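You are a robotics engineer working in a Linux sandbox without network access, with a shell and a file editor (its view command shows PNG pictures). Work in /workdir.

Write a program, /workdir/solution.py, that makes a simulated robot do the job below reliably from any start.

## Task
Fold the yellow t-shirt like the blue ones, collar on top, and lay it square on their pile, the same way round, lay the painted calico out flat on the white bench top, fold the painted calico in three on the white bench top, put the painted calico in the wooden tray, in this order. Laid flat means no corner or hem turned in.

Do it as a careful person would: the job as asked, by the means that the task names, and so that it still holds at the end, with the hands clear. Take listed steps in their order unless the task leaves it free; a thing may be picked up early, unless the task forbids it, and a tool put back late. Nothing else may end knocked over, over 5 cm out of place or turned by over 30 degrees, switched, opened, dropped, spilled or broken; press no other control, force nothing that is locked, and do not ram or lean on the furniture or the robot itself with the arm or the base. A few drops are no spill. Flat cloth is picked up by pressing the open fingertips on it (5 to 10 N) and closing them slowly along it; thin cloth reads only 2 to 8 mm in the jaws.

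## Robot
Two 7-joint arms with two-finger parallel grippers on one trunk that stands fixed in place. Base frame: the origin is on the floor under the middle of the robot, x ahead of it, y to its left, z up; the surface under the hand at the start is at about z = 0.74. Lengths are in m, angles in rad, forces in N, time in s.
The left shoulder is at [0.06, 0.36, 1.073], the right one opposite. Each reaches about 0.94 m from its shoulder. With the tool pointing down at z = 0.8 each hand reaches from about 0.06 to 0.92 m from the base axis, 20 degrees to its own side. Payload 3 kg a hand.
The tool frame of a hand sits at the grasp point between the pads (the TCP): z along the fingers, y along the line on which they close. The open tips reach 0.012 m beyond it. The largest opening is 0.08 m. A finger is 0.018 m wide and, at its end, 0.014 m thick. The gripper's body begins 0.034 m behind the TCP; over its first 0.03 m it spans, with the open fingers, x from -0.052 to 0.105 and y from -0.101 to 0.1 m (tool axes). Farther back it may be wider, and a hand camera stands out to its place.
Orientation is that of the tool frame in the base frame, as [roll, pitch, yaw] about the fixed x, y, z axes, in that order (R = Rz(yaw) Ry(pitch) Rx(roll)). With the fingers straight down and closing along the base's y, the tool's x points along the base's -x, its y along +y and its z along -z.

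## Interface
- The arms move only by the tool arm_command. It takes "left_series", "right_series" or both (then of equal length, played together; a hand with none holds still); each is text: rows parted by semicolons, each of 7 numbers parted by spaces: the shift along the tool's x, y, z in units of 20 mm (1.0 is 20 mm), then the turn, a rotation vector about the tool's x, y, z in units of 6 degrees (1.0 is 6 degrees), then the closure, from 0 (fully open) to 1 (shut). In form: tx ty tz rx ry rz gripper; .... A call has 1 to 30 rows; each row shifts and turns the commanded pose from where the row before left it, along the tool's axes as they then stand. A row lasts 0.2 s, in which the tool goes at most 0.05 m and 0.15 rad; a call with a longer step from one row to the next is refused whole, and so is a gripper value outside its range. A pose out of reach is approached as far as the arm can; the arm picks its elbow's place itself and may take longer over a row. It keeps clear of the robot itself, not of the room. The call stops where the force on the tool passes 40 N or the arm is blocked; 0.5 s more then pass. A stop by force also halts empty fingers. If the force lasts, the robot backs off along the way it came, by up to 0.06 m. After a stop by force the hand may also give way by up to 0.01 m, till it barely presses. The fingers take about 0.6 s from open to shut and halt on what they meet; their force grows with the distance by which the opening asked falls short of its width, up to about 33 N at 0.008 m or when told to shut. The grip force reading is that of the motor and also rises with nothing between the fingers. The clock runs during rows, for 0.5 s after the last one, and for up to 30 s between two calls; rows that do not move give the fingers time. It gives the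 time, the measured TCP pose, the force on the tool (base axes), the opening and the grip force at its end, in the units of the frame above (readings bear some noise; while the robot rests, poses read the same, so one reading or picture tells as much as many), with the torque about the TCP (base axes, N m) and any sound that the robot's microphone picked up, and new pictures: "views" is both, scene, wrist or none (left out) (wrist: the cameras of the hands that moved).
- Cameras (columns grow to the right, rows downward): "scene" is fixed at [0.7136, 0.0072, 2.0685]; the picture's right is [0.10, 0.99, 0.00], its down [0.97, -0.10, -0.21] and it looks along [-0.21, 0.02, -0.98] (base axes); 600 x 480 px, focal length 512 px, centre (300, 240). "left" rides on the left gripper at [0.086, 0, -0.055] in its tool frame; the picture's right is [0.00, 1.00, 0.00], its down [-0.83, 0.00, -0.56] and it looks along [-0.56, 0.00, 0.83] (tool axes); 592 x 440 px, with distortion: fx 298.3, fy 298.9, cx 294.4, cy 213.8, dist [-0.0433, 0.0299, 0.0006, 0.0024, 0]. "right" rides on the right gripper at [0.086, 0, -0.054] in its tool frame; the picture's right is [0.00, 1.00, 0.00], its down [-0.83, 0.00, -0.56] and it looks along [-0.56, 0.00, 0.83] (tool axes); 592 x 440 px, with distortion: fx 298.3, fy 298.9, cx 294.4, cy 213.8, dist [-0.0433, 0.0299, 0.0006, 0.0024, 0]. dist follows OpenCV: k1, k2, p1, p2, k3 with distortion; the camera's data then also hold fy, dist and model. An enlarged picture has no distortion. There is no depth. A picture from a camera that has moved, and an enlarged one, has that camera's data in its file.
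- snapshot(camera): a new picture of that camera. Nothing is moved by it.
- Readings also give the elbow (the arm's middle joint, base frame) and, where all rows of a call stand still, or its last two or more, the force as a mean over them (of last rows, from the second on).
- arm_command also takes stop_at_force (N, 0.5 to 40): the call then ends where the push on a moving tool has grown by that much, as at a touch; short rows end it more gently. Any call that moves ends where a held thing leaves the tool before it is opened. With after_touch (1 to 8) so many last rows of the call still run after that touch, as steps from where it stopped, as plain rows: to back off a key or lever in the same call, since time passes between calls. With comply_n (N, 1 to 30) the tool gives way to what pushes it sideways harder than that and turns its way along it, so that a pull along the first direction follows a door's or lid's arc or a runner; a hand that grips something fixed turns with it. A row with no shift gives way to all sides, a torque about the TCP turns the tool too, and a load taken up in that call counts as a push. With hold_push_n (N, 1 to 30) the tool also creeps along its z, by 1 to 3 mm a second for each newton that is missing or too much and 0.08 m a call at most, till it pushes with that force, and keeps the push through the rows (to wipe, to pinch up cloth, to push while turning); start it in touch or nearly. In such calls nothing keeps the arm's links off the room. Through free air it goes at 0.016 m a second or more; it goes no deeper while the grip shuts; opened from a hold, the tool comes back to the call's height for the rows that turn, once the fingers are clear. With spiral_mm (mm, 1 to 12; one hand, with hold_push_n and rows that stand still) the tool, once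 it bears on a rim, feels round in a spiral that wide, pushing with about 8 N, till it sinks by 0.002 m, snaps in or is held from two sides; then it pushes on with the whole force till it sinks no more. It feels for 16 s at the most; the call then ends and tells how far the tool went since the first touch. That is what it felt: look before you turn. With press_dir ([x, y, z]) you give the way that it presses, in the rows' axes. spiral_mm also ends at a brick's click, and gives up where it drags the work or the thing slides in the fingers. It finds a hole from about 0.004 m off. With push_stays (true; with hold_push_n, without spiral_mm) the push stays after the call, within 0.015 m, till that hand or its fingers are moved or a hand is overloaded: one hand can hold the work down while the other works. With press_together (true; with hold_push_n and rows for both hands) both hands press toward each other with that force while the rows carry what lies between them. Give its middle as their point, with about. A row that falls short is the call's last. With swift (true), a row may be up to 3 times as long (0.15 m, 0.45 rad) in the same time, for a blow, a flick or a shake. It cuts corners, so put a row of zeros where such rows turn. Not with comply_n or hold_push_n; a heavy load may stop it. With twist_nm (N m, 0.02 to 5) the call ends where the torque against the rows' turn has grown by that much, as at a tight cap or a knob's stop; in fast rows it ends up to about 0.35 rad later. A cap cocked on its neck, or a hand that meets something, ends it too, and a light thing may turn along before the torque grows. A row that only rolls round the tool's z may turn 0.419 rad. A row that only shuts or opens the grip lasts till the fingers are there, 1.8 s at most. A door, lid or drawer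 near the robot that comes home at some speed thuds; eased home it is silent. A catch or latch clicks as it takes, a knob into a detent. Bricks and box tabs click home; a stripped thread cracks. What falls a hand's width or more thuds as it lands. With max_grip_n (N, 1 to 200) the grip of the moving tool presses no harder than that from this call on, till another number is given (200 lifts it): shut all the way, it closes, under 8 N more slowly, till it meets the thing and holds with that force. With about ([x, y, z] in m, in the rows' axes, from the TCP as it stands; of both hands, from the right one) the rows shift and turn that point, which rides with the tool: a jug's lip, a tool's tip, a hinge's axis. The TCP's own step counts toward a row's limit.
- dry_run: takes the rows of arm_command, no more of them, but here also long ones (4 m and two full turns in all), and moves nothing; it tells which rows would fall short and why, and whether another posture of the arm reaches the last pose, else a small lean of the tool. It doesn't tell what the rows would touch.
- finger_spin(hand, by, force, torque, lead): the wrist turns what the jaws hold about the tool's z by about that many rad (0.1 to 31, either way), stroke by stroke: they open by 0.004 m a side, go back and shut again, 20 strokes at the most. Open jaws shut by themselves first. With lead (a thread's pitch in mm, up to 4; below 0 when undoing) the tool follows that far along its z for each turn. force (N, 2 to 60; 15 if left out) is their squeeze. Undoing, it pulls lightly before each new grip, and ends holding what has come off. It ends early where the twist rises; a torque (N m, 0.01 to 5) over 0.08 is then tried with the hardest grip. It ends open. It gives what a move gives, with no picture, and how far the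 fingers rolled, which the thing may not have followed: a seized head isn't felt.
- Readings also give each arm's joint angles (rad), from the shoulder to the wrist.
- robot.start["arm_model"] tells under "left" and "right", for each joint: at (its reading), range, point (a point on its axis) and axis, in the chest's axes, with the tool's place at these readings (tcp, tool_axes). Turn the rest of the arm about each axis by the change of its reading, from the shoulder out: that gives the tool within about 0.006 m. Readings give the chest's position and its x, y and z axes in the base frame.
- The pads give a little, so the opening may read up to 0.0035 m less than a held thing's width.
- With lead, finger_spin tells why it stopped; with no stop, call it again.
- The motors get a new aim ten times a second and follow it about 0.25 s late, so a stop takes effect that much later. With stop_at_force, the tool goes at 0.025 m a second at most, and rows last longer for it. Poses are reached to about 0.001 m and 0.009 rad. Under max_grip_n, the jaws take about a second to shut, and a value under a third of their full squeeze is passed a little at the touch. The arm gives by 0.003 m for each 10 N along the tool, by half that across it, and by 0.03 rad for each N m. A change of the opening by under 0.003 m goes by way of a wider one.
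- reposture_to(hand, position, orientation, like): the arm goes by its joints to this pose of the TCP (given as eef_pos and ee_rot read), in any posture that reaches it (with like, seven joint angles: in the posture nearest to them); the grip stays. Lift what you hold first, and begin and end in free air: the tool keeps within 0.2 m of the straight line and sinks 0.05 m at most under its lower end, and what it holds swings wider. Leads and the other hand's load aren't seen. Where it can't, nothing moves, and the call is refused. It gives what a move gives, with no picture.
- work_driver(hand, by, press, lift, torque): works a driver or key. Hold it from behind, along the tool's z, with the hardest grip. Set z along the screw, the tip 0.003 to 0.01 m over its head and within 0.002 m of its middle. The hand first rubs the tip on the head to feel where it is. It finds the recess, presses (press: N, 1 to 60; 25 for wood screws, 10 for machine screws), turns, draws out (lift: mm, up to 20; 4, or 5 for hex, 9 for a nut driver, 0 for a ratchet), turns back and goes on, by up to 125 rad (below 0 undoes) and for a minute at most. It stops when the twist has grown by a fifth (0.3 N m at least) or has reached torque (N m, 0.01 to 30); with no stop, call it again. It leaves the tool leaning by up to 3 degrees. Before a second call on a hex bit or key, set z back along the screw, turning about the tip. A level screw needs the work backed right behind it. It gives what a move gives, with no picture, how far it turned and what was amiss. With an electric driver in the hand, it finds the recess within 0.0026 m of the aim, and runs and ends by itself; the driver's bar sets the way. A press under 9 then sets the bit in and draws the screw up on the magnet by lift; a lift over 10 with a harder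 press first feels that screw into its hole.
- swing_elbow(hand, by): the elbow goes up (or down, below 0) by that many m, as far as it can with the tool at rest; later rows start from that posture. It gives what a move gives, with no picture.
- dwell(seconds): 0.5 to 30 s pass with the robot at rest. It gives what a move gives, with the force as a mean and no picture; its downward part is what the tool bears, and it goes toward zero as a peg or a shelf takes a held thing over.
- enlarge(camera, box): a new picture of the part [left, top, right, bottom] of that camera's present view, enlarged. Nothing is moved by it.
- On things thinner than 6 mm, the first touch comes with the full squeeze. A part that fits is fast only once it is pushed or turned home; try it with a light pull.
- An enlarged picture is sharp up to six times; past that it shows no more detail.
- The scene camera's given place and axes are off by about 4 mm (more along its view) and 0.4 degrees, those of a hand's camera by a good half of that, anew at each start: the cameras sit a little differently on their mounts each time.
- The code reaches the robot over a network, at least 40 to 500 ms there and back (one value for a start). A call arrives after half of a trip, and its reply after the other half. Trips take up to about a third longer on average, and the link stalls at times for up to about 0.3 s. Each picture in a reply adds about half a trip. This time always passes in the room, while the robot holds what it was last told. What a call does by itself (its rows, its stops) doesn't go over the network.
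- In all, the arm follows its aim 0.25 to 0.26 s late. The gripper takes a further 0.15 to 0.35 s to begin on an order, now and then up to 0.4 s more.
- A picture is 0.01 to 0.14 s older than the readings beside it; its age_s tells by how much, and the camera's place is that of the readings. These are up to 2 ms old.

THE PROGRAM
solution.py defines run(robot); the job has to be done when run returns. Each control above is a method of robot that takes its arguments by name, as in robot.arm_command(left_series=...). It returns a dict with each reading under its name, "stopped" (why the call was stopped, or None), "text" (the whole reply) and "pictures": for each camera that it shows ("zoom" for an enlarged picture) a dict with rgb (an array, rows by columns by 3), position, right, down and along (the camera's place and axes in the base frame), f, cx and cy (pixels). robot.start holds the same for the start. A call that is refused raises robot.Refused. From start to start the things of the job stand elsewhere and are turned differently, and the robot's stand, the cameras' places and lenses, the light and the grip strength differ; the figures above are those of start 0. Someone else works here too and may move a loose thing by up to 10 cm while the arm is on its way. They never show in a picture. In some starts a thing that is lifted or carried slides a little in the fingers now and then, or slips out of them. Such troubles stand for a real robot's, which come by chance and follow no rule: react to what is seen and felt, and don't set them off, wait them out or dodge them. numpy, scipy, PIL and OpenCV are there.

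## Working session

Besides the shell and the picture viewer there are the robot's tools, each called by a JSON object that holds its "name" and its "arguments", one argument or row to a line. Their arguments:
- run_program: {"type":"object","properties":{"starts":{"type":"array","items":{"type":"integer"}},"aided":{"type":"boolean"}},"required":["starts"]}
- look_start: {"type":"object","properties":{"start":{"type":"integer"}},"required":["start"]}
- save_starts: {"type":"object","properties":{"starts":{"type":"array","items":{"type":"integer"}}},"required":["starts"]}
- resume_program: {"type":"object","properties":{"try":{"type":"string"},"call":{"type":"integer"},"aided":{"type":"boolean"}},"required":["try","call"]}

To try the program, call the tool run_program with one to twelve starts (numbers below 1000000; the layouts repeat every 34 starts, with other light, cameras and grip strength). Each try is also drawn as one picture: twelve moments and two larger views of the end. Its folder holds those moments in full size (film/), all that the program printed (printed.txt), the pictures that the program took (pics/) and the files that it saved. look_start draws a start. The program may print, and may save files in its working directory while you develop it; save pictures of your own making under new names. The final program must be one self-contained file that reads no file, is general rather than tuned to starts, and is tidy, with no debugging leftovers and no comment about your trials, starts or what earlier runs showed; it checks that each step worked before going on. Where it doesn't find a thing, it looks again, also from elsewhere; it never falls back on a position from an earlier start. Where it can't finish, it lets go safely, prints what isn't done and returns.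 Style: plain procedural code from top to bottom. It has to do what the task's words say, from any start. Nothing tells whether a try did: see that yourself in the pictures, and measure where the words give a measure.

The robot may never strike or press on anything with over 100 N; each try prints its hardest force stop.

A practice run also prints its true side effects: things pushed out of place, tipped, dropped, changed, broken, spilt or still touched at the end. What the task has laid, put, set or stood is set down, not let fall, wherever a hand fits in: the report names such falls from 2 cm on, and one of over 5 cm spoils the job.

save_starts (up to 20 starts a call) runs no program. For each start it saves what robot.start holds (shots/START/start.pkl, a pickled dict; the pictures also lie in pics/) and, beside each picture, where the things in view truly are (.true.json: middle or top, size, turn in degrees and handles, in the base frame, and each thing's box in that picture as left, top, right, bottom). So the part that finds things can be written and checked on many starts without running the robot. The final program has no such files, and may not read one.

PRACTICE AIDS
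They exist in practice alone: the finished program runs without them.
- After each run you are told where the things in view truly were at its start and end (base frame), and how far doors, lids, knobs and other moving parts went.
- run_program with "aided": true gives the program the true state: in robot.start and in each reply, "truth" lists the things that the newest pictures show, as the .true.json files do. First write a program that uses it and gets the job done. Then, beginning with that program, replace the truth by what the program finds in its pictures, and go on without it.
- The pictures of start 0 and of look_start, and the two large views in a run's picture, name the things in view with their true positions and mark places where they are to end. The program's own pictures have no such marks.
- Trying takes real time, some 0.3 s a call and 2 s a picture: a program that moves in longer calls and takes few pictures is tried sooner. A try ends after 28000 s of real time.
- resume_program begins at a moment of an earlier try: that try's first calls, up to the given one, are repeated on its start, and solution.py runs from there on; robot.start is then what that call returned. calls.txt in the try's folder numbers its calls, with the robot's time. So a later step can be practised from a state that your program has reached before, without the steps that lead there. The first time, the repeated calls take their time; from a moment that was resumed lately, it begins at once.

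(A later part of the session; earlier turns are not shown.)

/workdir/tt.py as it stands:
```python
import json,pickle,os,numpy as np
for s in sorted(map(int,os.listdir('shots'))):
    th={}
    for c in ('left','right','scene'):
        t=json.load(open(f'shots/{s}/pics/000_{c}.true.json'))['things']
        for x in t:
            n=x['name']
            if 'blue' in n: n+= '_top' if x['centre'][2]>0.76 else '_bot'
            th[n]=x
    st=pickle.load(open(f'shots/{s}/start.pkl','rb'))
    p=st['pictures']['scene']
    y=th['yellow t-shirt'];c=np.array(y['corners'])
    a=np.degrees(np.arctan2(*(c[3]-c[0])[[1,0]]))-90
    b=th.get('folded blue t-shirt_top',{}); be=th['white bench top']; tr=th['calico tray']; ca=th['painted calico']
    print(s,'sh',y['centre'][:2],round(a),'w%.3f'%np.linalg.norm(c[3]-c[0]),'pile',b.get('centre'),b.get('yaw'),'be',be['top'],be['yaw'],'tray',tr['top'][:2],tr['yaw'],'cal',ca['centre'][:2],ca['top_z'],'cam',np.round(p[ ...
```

View /workdir/pics/n0.png

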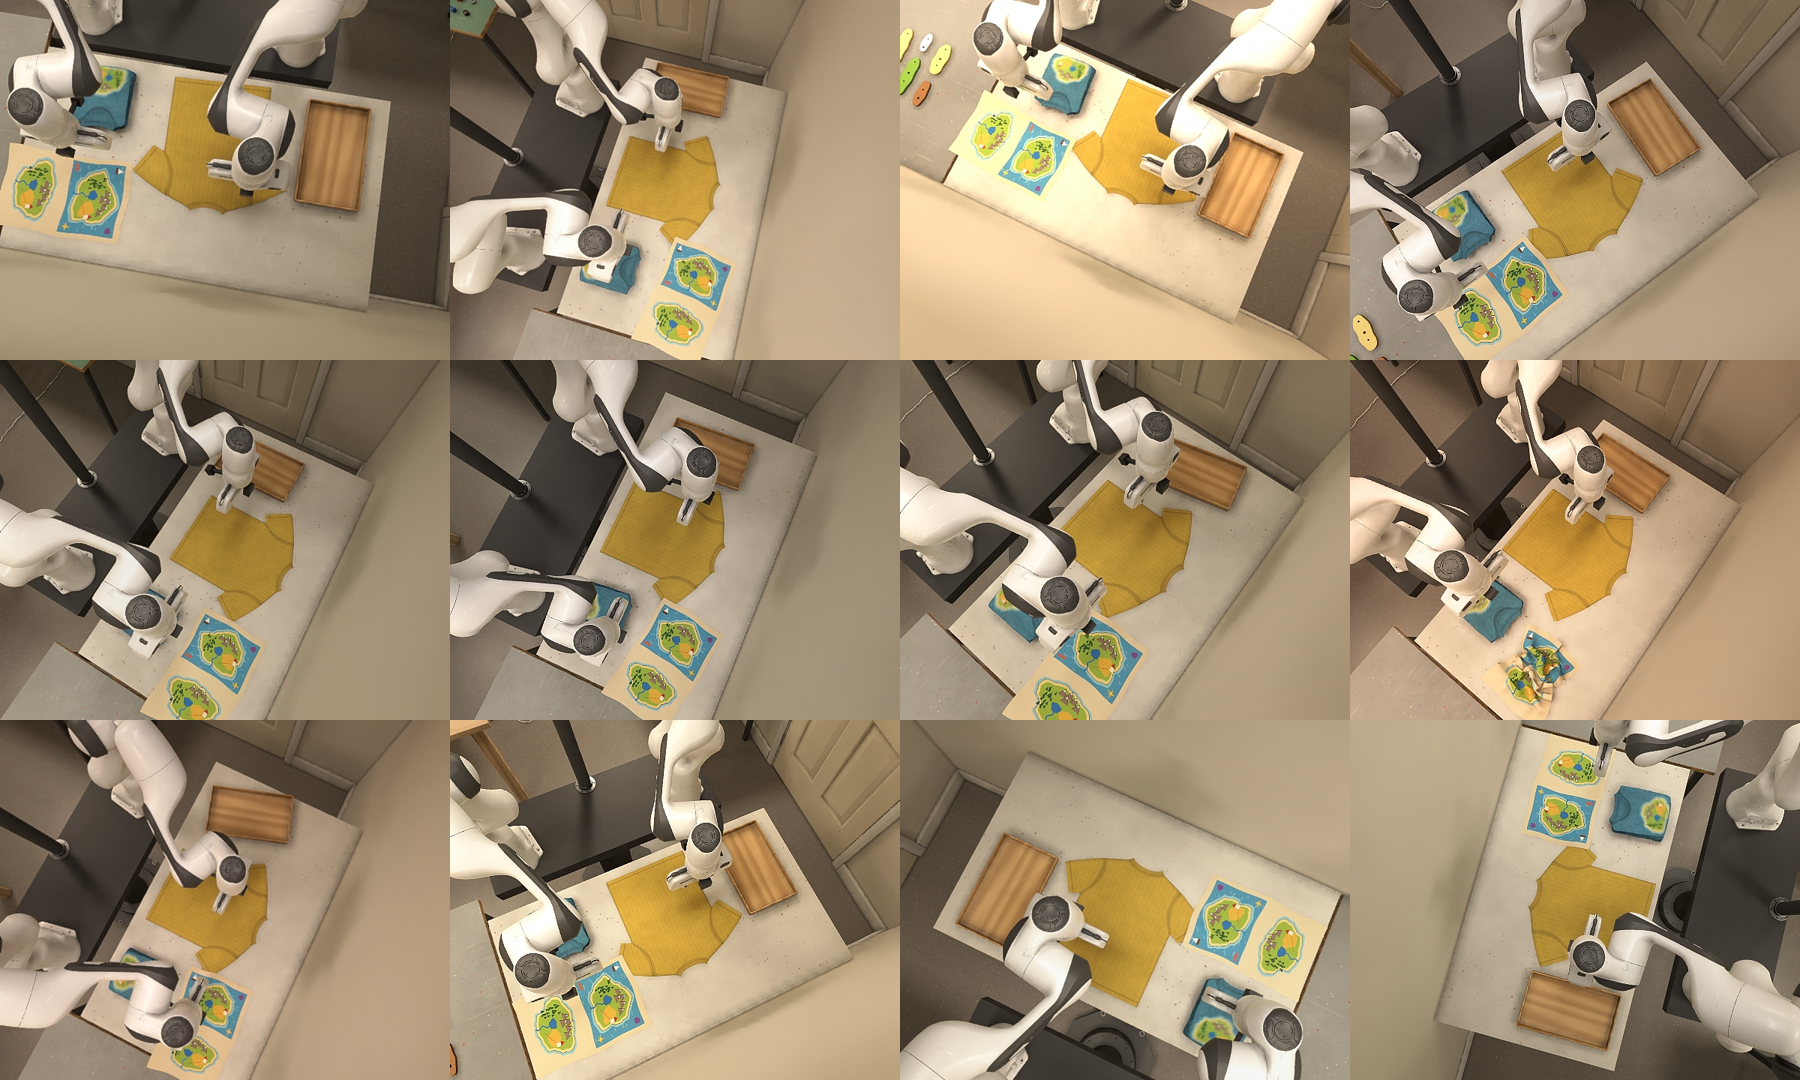

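View /workdir/pics/n12.png

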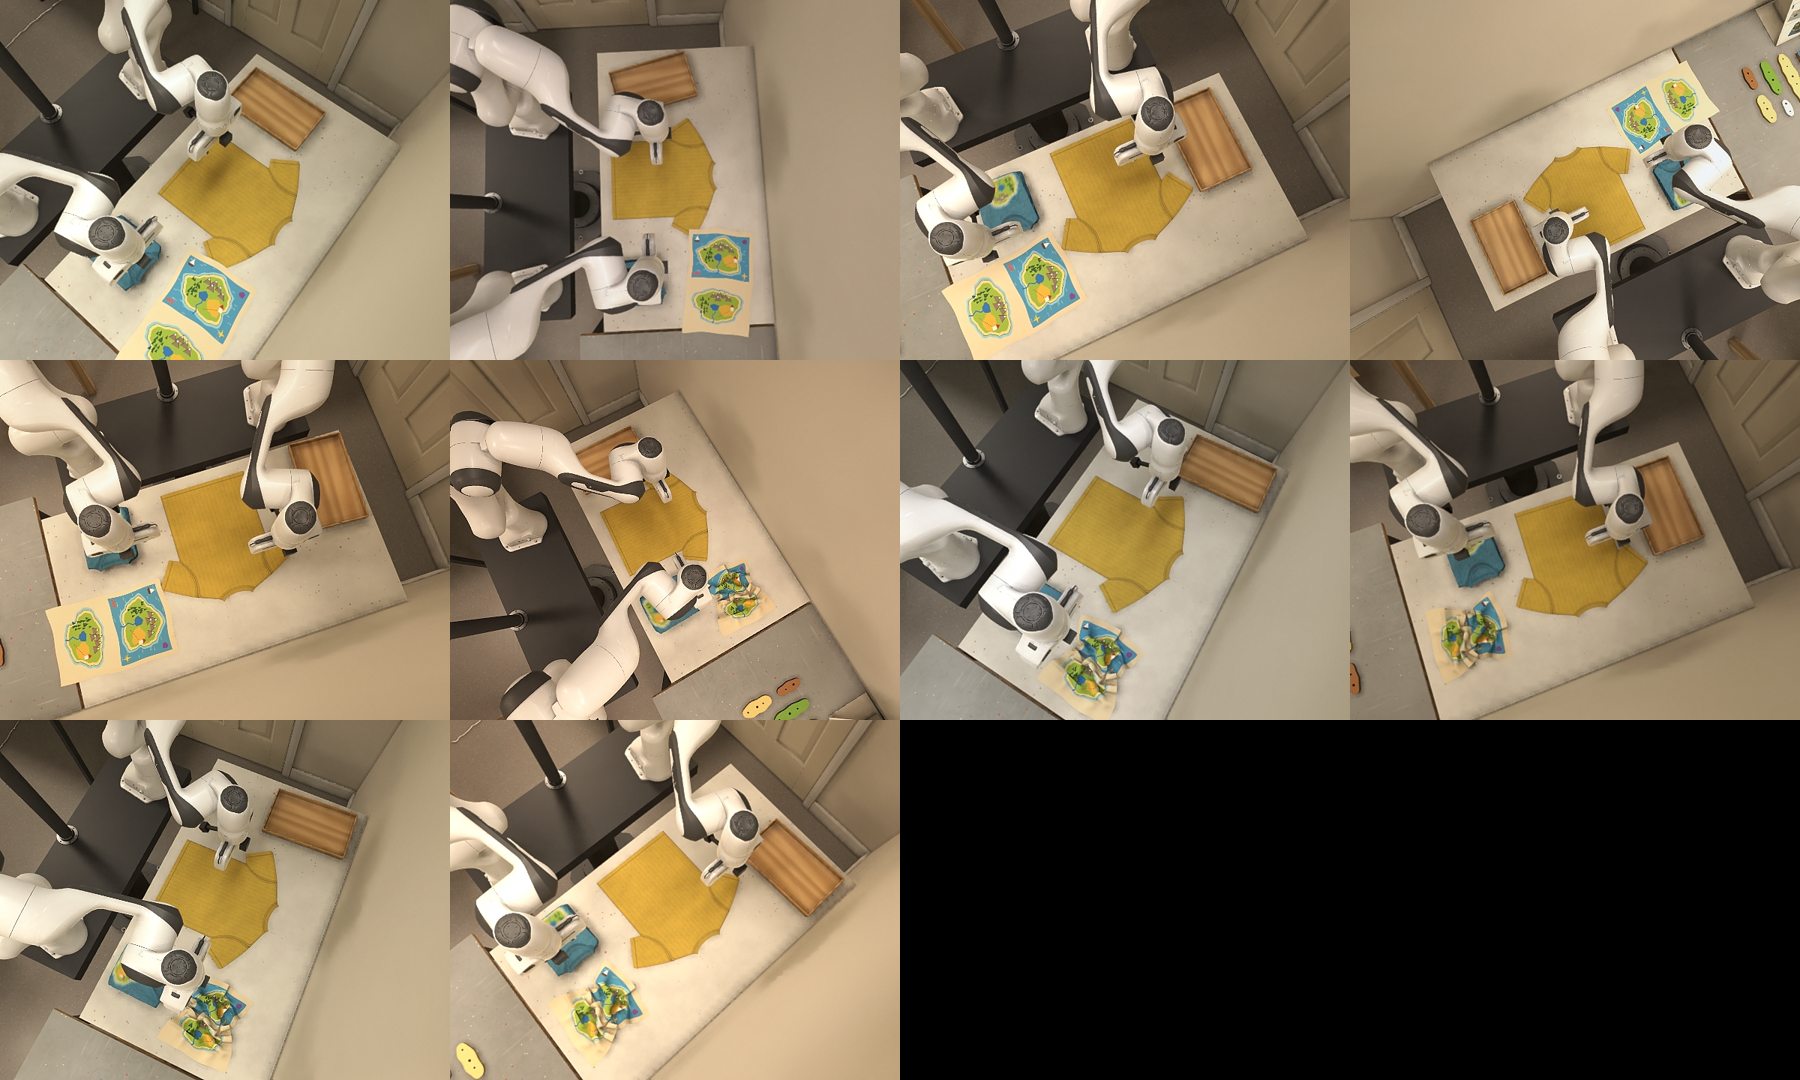

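```bash
cd /workdir; sed -i "s/tr=th\['calico tray'\]/tr=th.get('calico tray',{'top':[0,0],'yaw':0})/; s/be=th\['white bench top'\]/be=th.get('white bench top',{'top':0,'yaw':0})/" tt.py; python3 tt.py | tail -27; for s in 1 2 25 3 9; do python3 -c "
import json
for x in json.load(open('shots/$s/pics/000_scene.true.json'))['things']:
    if 'calico'==x['name'][-6:] or 'yellow' in x['name']: print($s,x)"; done
python3 -c "
from PIL import Image
im=Image.new('RGB',(1776,880))
for i,s in enumerate([1,2,25,13,11,17]):
    im.paste(Image.open(f'shots/{s}/pics/000_right.png'),((i%3)*592,(i//3)*440))
im.save('pics/r.png')
"
```

```text
13 sh [0.478, 0.02] 0 w0.333 pile [0.35, -0.357, 0.771] -89.0 be [0.547, 0.0, 0.74] -90.0 tray [0, 0] 0 cal [0.652, -0.435] 0.748 cam [ 0.72 -0.36  2.01] 443
14 sh [0.528, 0.07] 0 w0.333 pile [0.402, -0.289, 0.771] -93.0 be [0.597, 0.05, 0.74] -90.0 tray [0.602, 0.513] -180.0 cal [0.689, -0.356] 0.749 cam [ 0.79 -0.24  2.02] 493
15 sh [0.578, 0.17] 0 w0.333 pile [0.455, -0.213, 0.771] -89.0 be [0.647, 0.15, 0.74] -90.0 tray [0.691, 0.604] -1.0 cal [0.762, -0.272] 0.748 cam [ 0.83 -0.16  2.03] 509
16 sh [0.578, 0.22] 0 w0.333 pile [0.451, -0.187, 0.771] -88.0 be [0.647, 0.2, 0.74] -90.0 tray [0.511, 0.655] 172.0 cal [0.744, -0.213] 0.75 cam [0.74 0.51 2.05] 343
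17 sh [0.578, 0.12] 0 w0.333 pile [0.453, -0.295, 0.771] -90.0 be [0.647, 0.1, 0.74] -90.0 tray [0.521, 0.565] -172.0 cal [0.75, -0.325] 0.748 cam [ 0.8  -0.09  2.05] 472
18 sh [0.458, 0.136] 3 w0.332 pile [0.357, -0.261, 0.771] -89.0 be [0.547, 0.1, 0.74] -90.0 tray [0.417, 0.525] 0.0 cal [0.694, -0.327] 0.743 cam [0.76 0.23 2.05] 532
19 sh [0.528, 0.07] 0 w0.333 pile [0.402, -0.321, 0.771] -89.0 be [0.597, 0.05, 0.74] -90.0 tray [0.494, 0.529] 2.0 cal [0.724, -0.364] 0.749 cam [ 0.63 -0.24  2.03] 408
20 sh [0.443, 0.133] 1 w0.333 pile [0.353, -0.249, 0.771] -85.0 be [0.547, 0.1, 0.74] -90.0 tray [0.417, 0.525] 0.0 cal [0.65, -0.325] 0.748 cam [0.74 0.2  2.06] 465
21 sh [0.528, 0.12] 0 w0.333 pile [0.395, -0.279, 0.771] -88.0 be [0.597, 0.1, 0.74] -90.0 tray [0.49, 0.539] -4.0 cal [0.697, -0.305] 0.75 cam [ 0.74 -0.01  2.06] 471
22 sh [0.581, 0.032] -1 w0.333 pile [0.401, -0.366, 0.771] -92.0 be [0.597, 0.0, 0.74] -90.0 tray [0.467, 0.425] 0.0 cal [0.702, -0.435] 0.748 cam [ 0.73 -0.34  2.02] 439
23 sh [0.478, 0.07] 0 w0.333 pile [0.355, -0.3, 0.771] -85.0 be [0.547, 0.05, 0.74] -90.0 tray [0.474, 0.455] -177.0 cal [0.657, -0.379] 0.748 cam [ 0.59 -0.13  2.06] 441
24 sh [0.528, 0.07] 0 w0.333 pile [0.409, -0.319, 0.771] -88.0 be [0.597, 0.05, 0.74] -90.0 tray [0.551, 0.478] -167.0 cal [0.704, -0.391] 0.747 cam [ 0.83 -0.3   1.99] 482
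25 sh [0.561, 0.028] 0 w0.333 pile [0.448, -0.338, 0.771] -90.0 be [0.647, 0.0, 0.74] -90.0 tray [0.517, 0.425] 0.0 cal [0.722, -0.416] 0.783 cam [ 0.79 -0.25  2.04] 455
26 sh [0.528, 0.07] 0 w0.333 pile [0.405, -0.313, 0.771] -89.0 be [0.597, 0.05, 0.74] -90.0 tray [0.485, 0.492] 18.0 cal [0.697, -0.376] 0.749 cam [ 0.62 -0.04  2.07] 430
27 sh [0.521, 0.085] 1 w0.332 pile [0.405, -0.313, 0.771] -89.0 be [0.597, 0.05, 0.74] -90.0 tray [0.467, 0.475] 0.0 cal [0.716, -0.336] 0.747 cam [ 0.82 -0.04  2.05] 469
28 sh [0.586, 0.185] 0 w0.333 pile [0.452, -0.241, 0.771] -91.0 be [0.647, 0.15, 0.74] -90.0 tray [0.517, 0.575] 0.0 cal [0.738, -0.236] 0.749 cam [0.49 0.12 2.08] 532
29 sh [0.552, 0.193] -1 w0.333 pile [0.452, -0.219, 0.771] -87.0 be [0.647, 0.15, 0.74] -90.0 tray [0.517, 0.575] 0.0 cal [0.742, -0.236] 0.748 cam [0.56 0.27 2.08] 467
30 sh [0.621, 0.186] 0 w0.333 pile [0.455, -0.213, 0.771] -89.0 be [0.647, 0.15, 0.74] -90.0 tray [0.517, 0.575] 0.0 cal [0.773, -0.247] 0.749 cam [ 0.84 -0.16  2.02] 487
31 sh [0.578, 0.07] 0 w0.333 pile [0.45, -0.356, 0.771] -89.0 be [0.647, 0.05, 0.74] -90.0 tray [0.542, 0.486] 14.0 cal [0.78, -0.37] 0.748 cam [ 0.61 -0.08  2.06] 410
32 sh [0.562, 0.145] 1 w0.333 pile [0.459, -0.234, 0.771] -91.0 be [0.647, 0.1, 0.74] -90.0 tray [0.517, 0.525] 0.0 cal [0.753, -0.316] 0.744 cam [0.78 0.08 2.07] 494
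33 sh [0.561, 0.131] -1 w0.333 pile [0.455, -0.263, 0.771] -89.0 be [0.647, 0.1, 0.74] -90.0 tray [0.517, 0.525] 0.0 cal [0.766, -0.333] 0.743 cam [0.57 0.18 2.07] 409
34 sh [0.478, 0.02] 0 w0.333 pile [0.354, -0.372, 0.771] -93.0 be [0.547, 0.0, 0.74] -90.0 tray [0.384, 0.477] -3.0 cal [0.676, -0.444] 0.748 cam [ 0.72 -0.04  2.07] 483
35 sh [0.587, 0.088] 74 w0.357 pile [0.453, -0.261, 0.771] -87.0 be [0.647, 0.05, 0.74] -90.0 tray [0.517, 0.475] 0.0 cal [0.722, -0.366] 0.783 cam [ 0.49 -0.24  2.03] 383
36 sh [0.528, 0.02] 0 w0.333 pile [0.397, -0.367, 0.771] -89.0 be [0.597, 0.0, 0.74] -90.0 tray [0.732, 0.457] 2.0 cal [0.672, -0.416] 0.783 cam [ 0.76 -0.38  2.  ] 484
69 sh [0.587, 0.088] 74 w0.357 pile [0.453, -0.261, 0.771] -87.0 be [0.647, 0.05, 0.74] -90.0 tray [0.517, 0.475] 0.0 cal [0.722, -0.366] 0.783 cam [0.77 0.01 2.07] 475
70 sh [0.528, 0.02] 0 w0.333 pile [0.397, -0.367, 0.771] -89.0 be [0.597, 0.0, 0.74] -90.0 tray [0.732, 0.457] 2.0 cal [0.672, -0.416] 0.783 cam [ 0.69 -0.33  2.03] 456
104 sh [0.528, 0.02] 0 w0.333 pile [0.397, -0.367, 0.771] -89.0 be [0.597, 0.0, 0.74] -90.0 tray [0.732, 0.457] 2.0 cal [0.672, -0.416] 0.783 cam [ 0.79 -0.19  2.04] 478
1 {'name': 'yellow t-shirt', 'centre': [0.587, 0.088, 0.742], 'corners': [[0.692, -0.169, 0.743], [0.712, 0.335, 0.743], [0.363, 0.263, 0.742], [0.349, -0.069, 0.742]], 'top_z': 0.748, 'box': [209, 168, 382, 341]}
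1 {'name': 'painted calico', 'centre': [0.722, -0.366, 0.751], 'corners': [[0.848, -0.503, 0.741], [0.844, -0.249, 0.741], [0.594, -0.249, 0.741], [0.581, -0.496, 0.741]], 'top_z': 0.783, 'box': [200, 349, 332, 480]}
2 {'name': 'yellow t-shirt', 'centre': [0.528, 0.02, 0.742], 'corners': [[0.296, -0.147, 0.742], [0.643, -0.233, 0.743], [0.643, 0.272, 0.743], [0.297, 0.186, 0.742]], 'top_z': 0.748, 'box': [199, 135, 390, 317]}
2 {'name': 'painted calico', 'centre': [0.672, -0.416, 0.751], 'corners': [[0.798, -0.553, 0.741], [0.794, -0.299, 0.741], [0.544, -0.299, 0.741], [0.531, -0.546, 0.741]], 'top_z': 0.783, 'box': [129, 302, 258, 435]}
25 {'name': 'yellow t-shirt', 'centre': [0.561, 0.028, 0.742], 'corners': [[0.33, -0.139, 0.742], [0.676, -0.224, 0.743], [0.676, 0.28, 0.743], [0.329, 0.194, 0.742]], 'top_z': 0.749, 'box': [203, 172, 378, 348]}
25 {'name': 'painted calico', 'centre': [0.722, -0.416, 0.751], 'corners': [[0.848, -0.553, 0.741], [0.844, -0.299, 0.741], [0.594, -0.299, 0.741], [0.581, -0.546, 0.741]], 'top_z': 0.783, 'box': [174, 352, 308, 480]}
3 {'name': 'yellow t-shirt', 'centre': [0.528, 0.12, 0.742], 'corners': [[0.297, -0.047, 0.742], [0.643, -0.132, 0.742], [0.643, 0.372, 0.743], [0.297, 0.286, 0.742]], 'top_z': 0.747, 'box': [180, 149, 373, 347]}
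3 {'name': 'painted calico', 'centre': [0.703, -0.319, 0.741], 'corners': [[0.826, -0.537, 0.741], [0.842, -0.115, 0.741], [0.574, -0.109, 0.746], [0.556, -0.53, 0.741]], 'top_z': 0.75, 'box': [132, 327, 322, 480]}
9 {'name': 'yellow t-shirt', 'centre': [0.578, 0.12, 0.742], 'corners': [[0.347, -0.047, 0.742], [0.693, -0.133, 0.742], [0.693, 0.372, 0.743], [0.347, 0.286, 0.742]], 'top_z': 0.747, 'box': [218, 169, 377, 329]}
9 {'name': 'painted calico', 'centre': [0.759, -0.322, 0.741], 'corners': [[0.626, -0.543, 0.741], [0.896, -0.532, 0.741], [0.885, -0.11, 0.741], [0.617, -0.12, 0.741]], 'top_z': 0.75, 'box': [212, 319, 367, 480]}
```

View /workdir/pics/r.png

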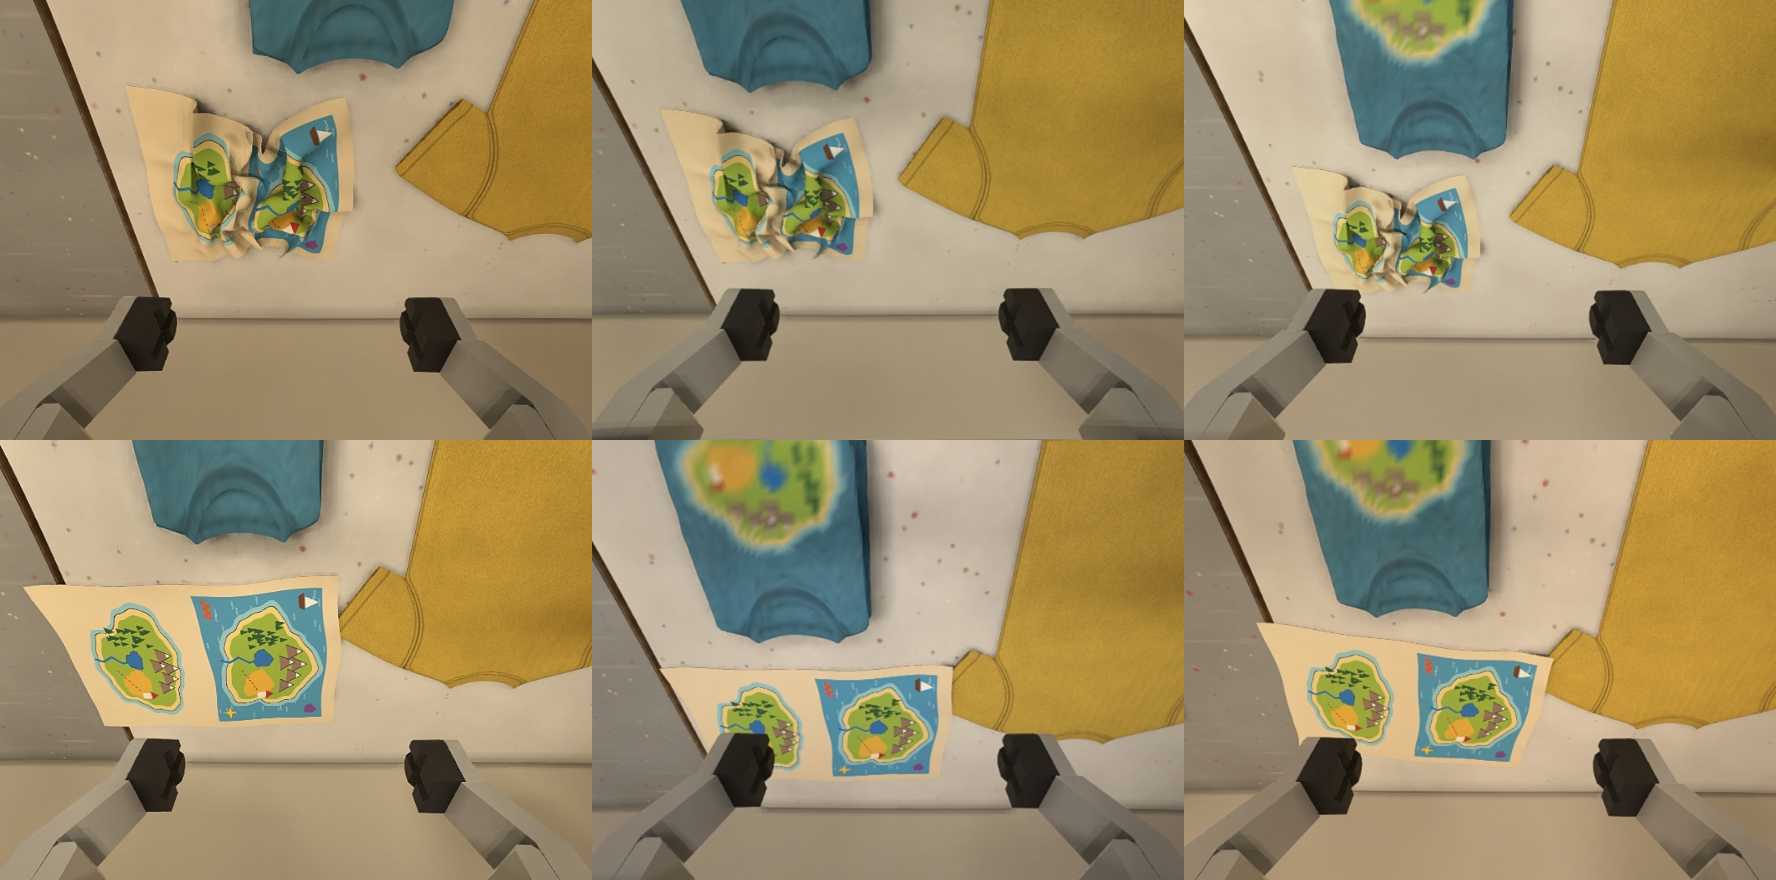

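```bash
mkdir -p /workdir/dev; cd /workdir; cat > dev/lib0.py <<'E'
import time
import numpy as np
import cv2
from scipy.spatial.transform import Rotation as Rot

DOWN = np.diag([-1.0, 1.0, -1.0])
S = {}

def down(yaw=0.0, lean=(0, 0)):
    """Fingers down, turned by yaw (deg); lean: degrees by which the tips point toward base x, y."""
    rv = np.radians([lean[1], -lean[0], 0.0])
    return Rot.from_rotvec(rv).as_matrix() @ Rot.from_euler('z', yaw, degrees=True).as_matrix() @ DOWN

def init(robot):
    S['robot'] = robot
    S['r'] = robot.start
    S['grip'] = {h: float(np.clip(1 - robot.start[h + '_finger_gap'] / 0.08, 0, 1)) for h in ('left', 'right')}
    for h in S['grip']:
        if S['grip'][h] > 0.85: S['grip'][h] = 1.0
    S['t0'] = time.time()

def pose(h):
    r = S['r']
    return np.array(r[h + '_eef_pos'], float), Rot.from_euler('xyz', r[h + '_ee_rot']).as_matrix()

def log(tag=''):
    r = S['r']
    print(f"[{tag}] t={r['clock']:.1f} real={time.time()-S['t0']:.0f} stop={r['stopped']}", *[f"| {h[0]} {np.round(r[h+'_eef_pos'],4).tolist()} F{r[h+'_wrist_force']} gap {r[h+'_finger_gap']} gf {r[h+'_grip_force']}" for h in ('left', 'right')])

def series(p, R, pts):
    rows = []
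    for q, Q, g in pts:
        d = R.T @ (q - p) / 0.02
        w = np.degrees(Rot.from_matrix(R.T @ Q).as_rotvec()) / 6
        rows.append(' '.join(f'{v:.4f}' for v in (*d, *w, g)))
        p, R = q, Q
    return '; '.join(rows)

def play(paths, **kw):
    n = len(next(iter(paths.values())))
    cur = {h: pose(h) for h in paths}
    views = kw.pop('views', None)
    for i in range(0, n, 30):
        a = {h + '_series': series(*cur[h], paths[h][i:i + 30]) for h in paths}
        if views and i + 30 >= n: a['views'] = views
        S['r'] = S['robot'].arm_command(**a, **kw)
        for h in paths:
            q, Q, g = paths[h][i:i + 30][-1]
            cur[h] = (q, Q)
            S['grip'][h] = g
        if S['r']['stopped']:
            print('STOP', S['r']['stopped'])
            break
    return S['r']

def go(step=0.04, turn=0.14, **kw):
    """left=/right= list of waypoints (pos, R or None, grip or None)."""
    ways = {h: kw.pop(h) for h in ('left', 'right') if kw.get(h) is not None}
    kw.pop('left', None); kw.pop('right', None)
    cur = {h: (*pose(h), S['grip'][h]) for h in ways}
    paths = {h: [] for h in ways}
    for k in range(len(next(iter(ways.values())))):
        tgt, n = {}, 1
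        for h in ways:
            q, Q, g = ways[h][k]
            q = cur[h][0] if q is None else np.array(q, float)
            Q = cur[h][1] if Q is None else Q
            g = cur[h][2] if g is None else g
            w = Rot.from_matrix(cur[h][1].T @ Q).as_rotvec()
            n = max(n, int(np.ceil(np.linalg.norm(q - cur[h][0]) / step)), int(np.ceil(np.linalg.norm(w) / turn)))
            tgt[h] = (q, Q, g, w)
        for h in ways:
            p, R, g0 = cur[h]; q, Q, g, w = tgt[h]
            for i in range(1, n + 1):
                s = i / n
                paths[h].append((p + (q - p) * s, R @ Rot.from_rotvec(w * s).as_matrix(), g0 + (g - g0) * s))
            cur[h] = (q, Q, g)
    return play(paths, **kw)

def grip(hands, g, n=1, **kw):
    paths = {}
    for h in hands:
        p, R = pose(h); g0 = S['grip'][h]
        paths[h] = [(p, R, g0 + (g - g0) * (i + 1) / n) for i in range(n)]
    return play(paths, **kw)

def project(pic, P):
    d = np.asarray(P, float) - pic['position']
    z = d @ np.asarray(pic['along']); x = d @ np.asarray(pic['right']) / z; y = d @ np.asarray(pic['down']) / z
    if pic.get('dist') is not None:
        k1, k2, p1, p2, k3 = pic['dist']; r2 = x * x + y * y
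        s = 1 + k1 * r2 + k2 * r2 ** 2 + k3 * r2 ** 3
        x, y = x * s + 2 * p1 * x * y + p2 * (r2 + 2 * x * x), y * s + p1 * (r2 + 2 * y * y) + 2 * p2 * x * y
    return pic['cx'] + pic['f'] * x, pic['cy'] + pic.get('fy', pic['f']) * y, z

def zoom(x0, x1, y0, y1, z=0.745):
    pic = S.get('scene') or S['robot'].start['pictures'].get('scene') or S['robot'].snapshot(camera='scene')['pictures']['scene']
    S['scene'] = pic
    u, v, _ = project(pic, [[x0, y0, z], [x0, y1, z], [x1, y0, z], [x1, y1, z]])
    H, W = pic['rgb'].shape[:2]
    box = [int(max(0, u.min())), int(max(0, v.min())), int(min(W, u.max())), int(min(H, v.max()))]
    return S['robot'].enlarge(camera='scene', box=box)

def truth(name):
    return [t for t in (S['robot'].start['truth']['things'] if isinstance(S['robot'].start['truth'], dict) else S['robot'].start['truth']) if t['name'] == name]
E
cat > dev/e1.py <<'E'
def run(robot):
    init(robot)
    print(robot.start['truth'])
    go(left=[([0.35, 0.6, 1.0], down(0), 0)], right=[([0.25, -0.62, 1.0], down(0), 0)], views='scene'); log('park')
    r = zoom(0.2, 0.75, -0.27, 0.3); print(r['text']); print({k: (v if k != 'rgb' else v.shape) for k, v in r['pictures']['zoom'].items()})
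    zoom(0.2, 0.5, -0.5, -0.24); log('zoom')
    go(left=[([0.275, 0.16, 0.80], down(0), 0.5)], views='wrist'); log('above')
    go(left=[([0.275, 0.16, 0.74], down(0), 0.5)], step=0.005, stop_at_force=3); log('touch')
    print(S['r']['text'])
    grip(['left'], 0.5, 3, hold_push_n=7, views='wrist'); log('push')
    grip(['left'], 1.0, 8, hold_push_n=7, views='wrist'); log('pinch')
    print(S['r']['text'])
    go(left=[([0.275, 0.15, 0.80], down(0), 1)], step=0.015, views='both'); log('lift')
    go(left=[([0.30, 0.12, 0.90], down(0), 1)], step=0.015, views='both'); log('lift')
    print(S['r']['truth'])
    go(right=[([0.3, -0.15, 0.90], down(90, (0, 30)), 0)], views='both'); log('look')
E
cat dev/lib0.py dev/e1.py > solution.py
```

```text
(no output)
```

{"name": "run_program", "arguments": {
  "starts": [0],
  "aided": true
}}

```text
start 0: the program ran to its end; ended at 17 s after 12 calls; force stops 0; side effects: none; picture: runs/004_start0/film.png
truly, at the start (base frame, m): yellow t-shirt middle [0.478, 0.02, 0.742]; painted calico middle [0.676, -0.444, 0.741]; white bench top top [0.547, 0.0, 0.74], turned -90.0 degrees; calico tray top [0.384, 0.477, 0.745], turned -3.0 degrees; folded blue t-shirt middle [0.354, -0.372, 0.771], turned -93.0 degrees; folded blue t-shirt middle [0.353, -0.371, 0.75], turned -95.0 degrees
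truly, at the end (base frame, m): yellow t-shirt middle [0.478, 0.02, 0.742]; painted calico middle [0.676, -0.444, 0.741]; white bench top top [0.547, 0.0, 0.74], turned -90.0 degrees; calico tray top [0.384, 0.477, 0.745], turned -3.0 degrees; wooden tray middle [0.384, 0.477, 0.752], turned -3.0 degrees; folded blue t-shirt middle [0.354, -0.372, 0.771], turned -93.0 degrees; folded blue t-shirt middle [0.353, -0.371, 0.75], turned -95.0 degrees
5, 0.421, 0.9167] F[0.8, -0.1, -0.4] gap 0.0347 gf 0.1 | r [0.2495, -0.6181, 0.9998] F[-0.3, 1.0, -0.1] gap 0.08 gf 0.0
clock: 11.1
left_eef_pos: [0.3195, 0.421, 0.9167]
left_ee_rot: [-3.14, 0.0, -3.138]
left_wrist_force: [0.8, -0.1, -0.4]
left_torque: [-0.01, -0.02, 0.0]
left_finger_gap: 0.0347
left_grip_force: 0.1
left_joint angles: [0.585, -1.04, -1.108, 3.033, -1.054, 1.091, 0.476]
left_elbow: [-0.1123, 0.5587, 1.2652]
left hand out of reach, approached as far as the arm can: row 1 (row 1: the arm would meet the robot's body; short by 0.0 m and 0.0 rad)
right_eef_pos: [0.2495, -0.6181, 0.9998]
right_ee_rot: [3.142, 0.0, 3.142]
right_wrist_force: [-0.3, 1.0, -0.1]
right_torque: [0.0, -0.01, 0.0]
right_finger_gap: 0.08
right_grip_force: 0.0
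right_joint angles: [-0.431, -0.724, -0.539, 2.85, -0.421, 0.984, -0.609]
right_elbow: [-0.1024, -0.33, 1.3554]
left joints allow a turn about the tool's z of: [0.0, -1.571]
chest position: [-0.0, 0.0001, 1.0729]
chest axes: [[1.0, 0.0, 0.0], [0.0, 1.0, 0.0], [0.0, 0.0, 1.0]]
[lift] t=12.5 real=17 stop=None | l [0.3196, 0.421, 0.9168] F[0.5, 0.2, 0.1] gap 0.0 gf 25.4 | r [0.2495, -0.6181, 0.9998] F[0.2, 1.2, -0.1] gap 0.08 gf 0.0
[lift] t=13.4 real=19 stop=None | l [0.3196, 0.421, 0.9168] F[-0.4, 0.0, 0.0] gap 0.0 gf 25.6 | r [0.2495, -0.6181, 0.9998] F[0.5, -0.6, 0.1] gap 0.08 gf 0.0
[{'name': 'yellow t-shirt', 'centre': [0.478, 0.02, 0.742], 'corners': [[0.246, -0.147, 0.742], [0.593, -0.233, 0.743], [0.593, 0.272, 0.743], [0.247, 0.186, 0.742]], 'top_z': 0.748}, {'name': 'painted calico', 'centre': [0.676, -0.444, 0.741], 'corners': [[0.801, -0.661, 0.741], [0.813, -0.239, 0.741], [0.544, -0.235, 0.744], [0.531, -0.657, 0.741]], 'top_z': 0.748}, {'name': 'white bench top', 'top': [0.547, 0.0, 0.74], 'size': [1.18, 0.68], 'yaw': -90.0}, {'name': 'calico tray', 'top': [0.384, 0.477, 0.745], 'size': [0.338, 0.198], 'yaw': -3.0}, {'name': 'wooden tray', 'centre': [0.384, 0.477, 0.752], 'size': [0.35, 0.21, 0.025], 'yaw': -3.0, 'tilt': 0, 'foot_top_z': [0.74, 0.765]}, {'name': 'folded blue t-shirt', 'centre': [0.354, -0.372, 0.771], 'size': [0.189, 0.229, 0.021], 'yaw': -93.0, 'tilt': 0, 'foot_top_z': [0.761, 0.782]}, {'name': 'folded blue t-shirt', 'centre': [0.353, -0.371, 0.75], 'size': [0.189, 0.229, 0.021], 'yaw': -95.0, 'tilt': 0, 'foot_top_z': [0.738, 0.762]}]
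[look] t=16.9 real=23 stop=None | l [0.32, 0.421, 0.9167] F[-0.1, 0.4, -0.1] gap 0.0 gf 25.1 | r [0.27, -0.4534, 0.9645] F[-0.4, 0.2, 0.4] gap 0.08 gf 0.0
```

```bash
cd /workdir; ls -R runs/004_start0; cat runs/004_start0/printed.txt | cut -c1-400 | head -70; cut -c1-300 runs/004_start0/calls.txt
```

```text
runs/004_start0:
calls.txt
film
film.png
pics
printed.txt
solution.py

runs/004_start0/film:
00_0s.png
01_3s.png
02_3s.png
03_9s.png
04_9s.png
05_12s.png
06_12s.png
07_13s.png
08_13s.png
09_17s.png
10_17s.png
11_17s.png

runs/004_start0/pics:
000_left.json
000_left.png
000_right.json
000_right.png
000_scene.json
000_scene.png
001_scene.json
001_scene.png
002_zoom.json
002_zoom.png
003_zoom.json
003_zoom.png
004_left.json
004_left.png
009_left.json
009_left.png
010_left.json
010_left.png
011_left.json
011_left.png
011_scene.json
011_scene.png
012_left.json
012_left.png
012_scene.json
012_scene.png
013_right.json
013_right.png
013_scene.json
013_scene.png
[{'name': 'yellow t-shirt', 'centre': [0.478, 0.02, 0.742], 'corners': [[0.246, -0.147, 0.742], [0.593, -0.233, 0.743], [0.593, 0.272, 0.743], [0.247, 0.186, 0.742]], 'top_z': 0.748}, {'name': 'painted calico', 'centre': [0.676, -0.444, 0.741], 'corners': [[0.801, -0.661, 0.741], [0.813, -0.239, 0.741], [0.544, -0.235, 0.744], [0.531, -0.657, 0.741]], 'top_z': 0.748}, {'name': 'white bench top', '
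[park] t=3.5 real=3 stop=None | l [0.3499, 0.5999, 0.9982] F[-0.4, -0.6, -0.2] gap 0.0801 gf 0.0 | r [0.2498, -0.6184, 0.9991] F[0.0, -0.4, -0.4] gap 0.08 gf 0.1
2.11 times; it has an f, cx and cy of its own
{'position': array([0.7136, 0.0072, 2.0685]), 'right': array([0.1046, 0.9945, 0.    ]), 'down': array([ 0.9713, -0.1022, -0.2148]), 'along': array([-0.2136,  0.0225, -0.9767]), 'f': 1078.2, 'cx': 305.3, 'cy': 187.4, 'age_s': 0.1, 'rgb': (480, 600, 3)}
[zoom] t=3.5 real=5 stop=None | l [0.3499, 0.5999, 0.9982] F[-0.4, -0.6, -0.2] gap 0.0801 gf 0.0 | r [0.2498, -0.6184, 0.9991] F[0.0, -0.4, -0.4] gap 0.08 gf 0.1
[above] t=6.1 real=7 stop=None | l [0.32, 0.4223, 0.9182] F[0.8, -0.3, -0.1] gap 0.0618 gf 0.0 | r [0.2495, -0.6176, 1.0002] F[-0.9, 0.8, 0.4] gap 0.08 gf 0.0
[touch] t=9.2 real=10 stop=None | l [0.3197, 0.421, 0.9187] F[0.5, 0.3, -0.8] gap 0.04 gf 0.0 | r [0.2496, -0.6181, 0.9998] F[-0.5, -0.1, 0.4] gap 0.08 gf 0.0
clock: 9.2
left_eef_pos: [0.3197, 0.421, 0.9187]
left_ee_rot: [-3.14, 0.0, -3.138]
left_wrist_force: [0.5, 0.3, -0.8]
left_torque: [0.0, 0.03, -0.03]
left_finger_gap: 0.04
left_grip_force: 0.0
left_joint angles: [0.583, -1.047, -1.101, 3.032, -1.047, 1.098, 0.475]
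left_elbow: [-0.1129, 0.5632, 1.2645]
left hand out of reach, approached as far as the arm can: row 1 (row 1: the arm would meet the robot's body; short by 0.005 m and 0.0 rad)
right_eef_pos: [0.2496, -0.6181, 0.9998]
right_ee_rot: [3.142, 0.0, 3.142]
right_wrist_force: [-0.5, -0.1, 0.4]
right_torque: [-0.02, -0.03, 0.0]
right_finger_gap: 0.08
right_grip_force: 0.0
right_joint angles: [-0.431, -0.724, -0.539, 2.85, -0.421, 0.984, -0.609]
right_elbow: [-0.1024, -0.33, 1.3554]
left joints allow a turn about the tool's z of: [0.0, -1.571]
chest position: [-0.0, 0.0001, 1.0729]
chest axes: [[1.0, 0.0, 0.0], [0.0, 1.0, 0.0], [0.0, 0.0, 1.0]]
[push] t=10.0 real=13 stop=None | l [0.3198, 0.4208, 0.9176] F[-0.2, -0.4, -0.8] gap 0.04 gf 0.0 | r [0.2495, -0.6181, 0.9998] F[0.1, 0.5, 0.6] gap 0.08 gf 0.0
[pinch] t=11.1 real=14 stop=None | l [0.3195, 0.421, 0.9167] F[0.8, -0.1, -0.4] gap 0.0347 gf 0.1 | r [0.2495, -0.6181, 0.9998] F[-0.3, 1.0, -0.1] gap 0.08 gf 0.0
clock: 11.1
left_eef_pos: [0.3195, 0.421, 0.9167]
left_ee_rot: [-3.14, 0.0, -3.138]
left_wrist_force: [0.8, -0.1, -0.4]
left_torque: [-0.01, -0.02, 0.0]
left_finger_gap: 0.0347
left_grip_force: 0.1
left_joint angles: [0.585, -1.04, -1.108, 3.033, -1.054, 1.091, 0.476]
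left_elbow: [-0.1123, 0.5587, 1.2652]
left hand out of reach, approached as far as the arm can: row 1 (row 1: the arm would meet the robot's body; short by 0.0 m and 0.0 rad)
right_eef_pos: [0.2495, -0.6181, 0.9998]
right_ee_rot: [3.142, 0.0, 3.142]
right_wrist_force: [-0.3, 1.0, -0.1]
right_torque: [0.0, -0.01, 0.0]
right_finger_gap: 0.08
right_grip_force: 0.0
right_joint angles: [-0.431, -0.724, -0.539, 2.85, -0.421, 0.984, -0.609]
right_elbow: [-0.1024, -0.33, 1.3554]
left joints allow a turn about the tool's z of: [0.0, -1.571]
chest position: [-0.0, 0.0001, 1.0729]
chest axes: [[1.0, 0.0, 0.0], [0.0, 1.0, 0.0], [0.0, 0.0, 1.0]]
[lift] t=12.5 real=17 stop=None | l [0.3196, 0.421, 0.9168] F[0.5, 0.2, 0.1] gap 0.0 gf 25.4 | r [0.2495, -0.6181, 0.9998] F[0.2, 1.2, -0.1] gap 0.08 gf 0.0
[lift] t=13.4 real=19 stop=None | l [0.3196, 0.421, 0.9168] F[-0.4, 0.0, 0.0] gap 0.0 gf 25.6 | r [0.2495, -0.6181, 0.9998] F[0.5, -0.6, 0.1] gap 0.08 gf 0.0
[{'name': 'yellow t-shirt', 'centre': [0.478, 0.02, 0.742], 'corners': [[0.246, -0.147, 0.742], [0.593, -0.233, 0.743], [0.593, 0.272, 0.743], [0.247, 0.186, 0.742]], 'top_z': 0.748}, {'name': 'painted calico', 'centre': [0.676, -0.444, 0.741], 'corners': [[0.801, -0.661, 0.741], [0.813, -0.239, 0.741], [0.544, -0.235, 0.744], [0.531, -0.657, 0.741]], 'top_z': 0.748}, {'name': 'white bench top', '
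[look] t=16.9 real=23 stop=None | l [0.32, 0.421, 0.9167] F[-0.1, 0.4, -0.1] gap 0.0 gf 25.1 | r [0.27, -0.4534, 0.9645] F[-0.4, 0.2, 0.4] gap 0.08 gf 0.0
1 3.5 s arm_command
2 3.6 s enlarge
3 3.8 s enlarge
4 6.1 s arm_command
5 7.5 s arm_command
6 8.3 s arm_command
7 9.2 s arm_command
8 10.0 s arm_command
9 11.1 s arm_command
10 12.5 s arm_command
11 13.4 s arm_command
12 16.9 s arm_command
```

View /workdir/runs/004_start0/film.png

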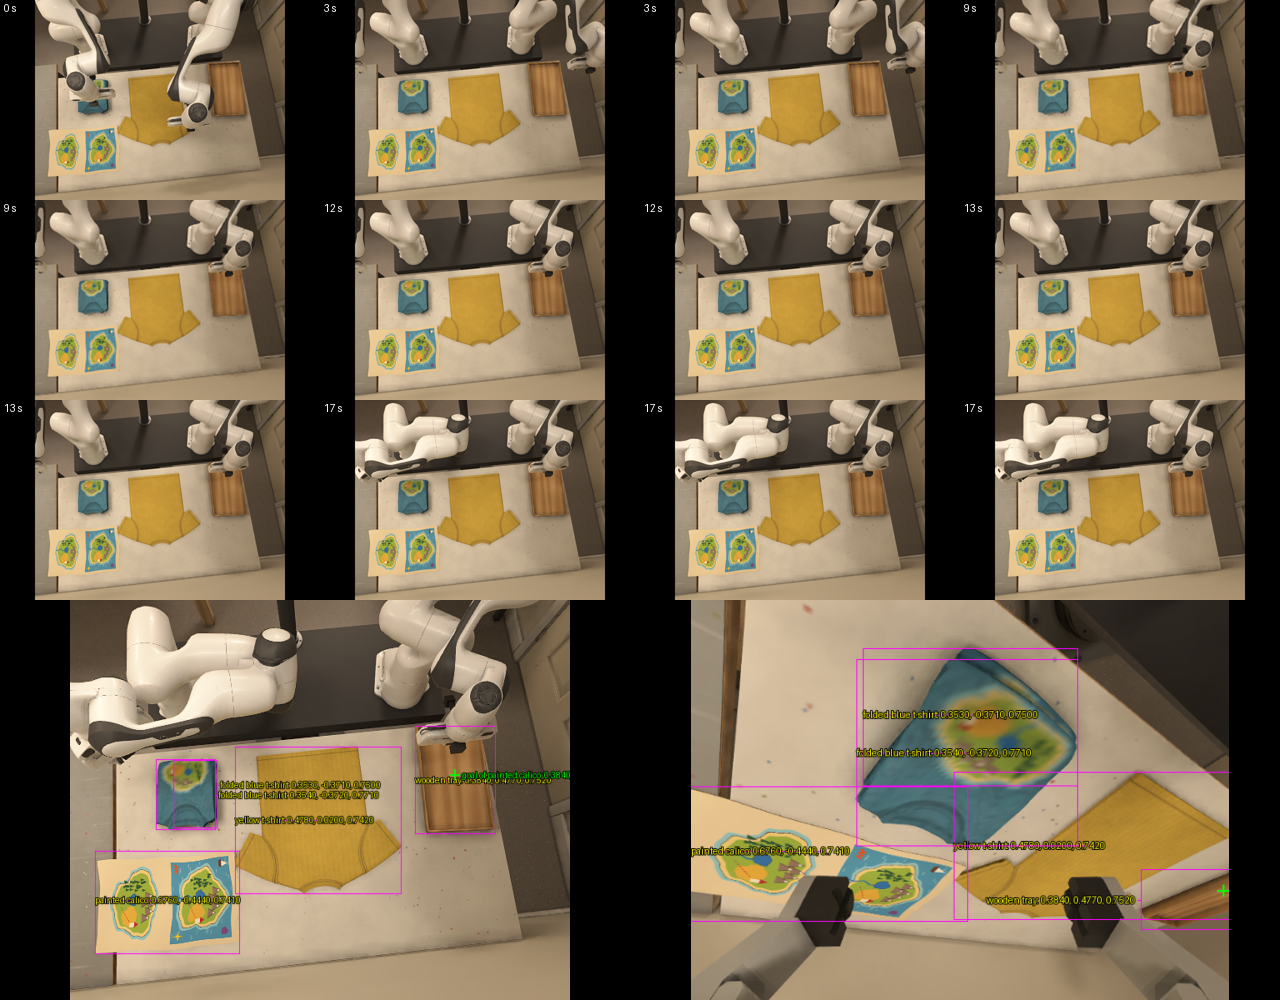

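```bash
cd /workdir; cat > dev/e2.py <<'E'
import re
def probe(h, pts):
    r = S['robot'].dry_run(**{h + '_series': series(*pose(h), [(np.array(p, float), R, 0) for p, R in pts])})
    return r['text']
def run(robot):
    init(robot)
    go(right=[([0.40, -0.66, 1.0], down(0), 0)]); log('park')
    sh = np.array([0.06, 0.36])
    first = True
    for ang in (-80, -60, -40, -20, 0, 30):
        for yaw in (-180, -135, -90, -45, 0, 45, 90):
            d = np.array([np.cos(np.radians(ang)), np.sin(np.radians(ang))])
            rs = np.arange(0.40, 0.19, -0.01)
            pts = [([*(sh + 0.5 * d), 0.85], down(yaw / 2)), ([*(sh + 0.5 * d), 0.752], down(yaw))] + [([*(sh + r * d), 0.752], down(yaw)) for r in rs]
            t = probe('left', pts)
            if first: print(t); first = False
            m = re.search(r'row[s]? (\d+)', t)
            print('near', ang, yaw, (round(rs[int(m.group(1)) - 3], 2) if m and int(m.group(1)) > 2 else 'x'), t[:200].replace('\n', ' ') if yaw in (0, -180) else '')
    for ang in (-60, -30):
        for lean in (0, 15, 30):
            d = np.array([np.cos(np.radians(ang)), np.sin(np.radians(ang))])
            rs = np.arange(0.74, 0.97, 0.01)
            pts = [([*(sh + 0.5 * d), 0.85], down(0)), ([*(sh + 0.6 * d), 0.752], down(0, lean * d))] + [([*(sh + r * d), 0.752], down(0, lean * d)) for r in rs]
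            t = probe('left', pts)
            m = re.search(r'row[s]? (\d+)', t)
            print('far', ang, lean, (round(rs[int(m.group(1)) - 3], 2) if m and int(m.group(1)) > 2 else 'x'))
    log('probed')
    P = [0.40, 0.165]
    go(left=[([*P, 0.78], down(0), 0.5)], views='wrist'); log('above')
    go(left=[([*P, 0.74], down(0), 0.5)], step=0.005, stop_at_force=3); log('touch')
    print(S['r']['text'])
    grip(['left'], 0.5, 3, hold_push_n=7, views='wrist'); log('push')
    grip(['left'], 1.0, 8, hold_push_n=7, views='wrist'); log('pinch')
    print(S['r']['text'])
    go(left=[([P[0], 0.15, 0.80], down(0), 1)], step=0.015, views='both'); log('lift')
    go(left=[([P[0], 0.10, 0.90], down(0), 1)], step=0.015, views='both'); log('lift')
    go(right=[([0.45, -0.2, 0.90], down(90, (0, 25)), 0)], views='both'); log('look')
E
cat dev/lib0.py dev/e2.py > solution.py
```

```text
(no output)
```

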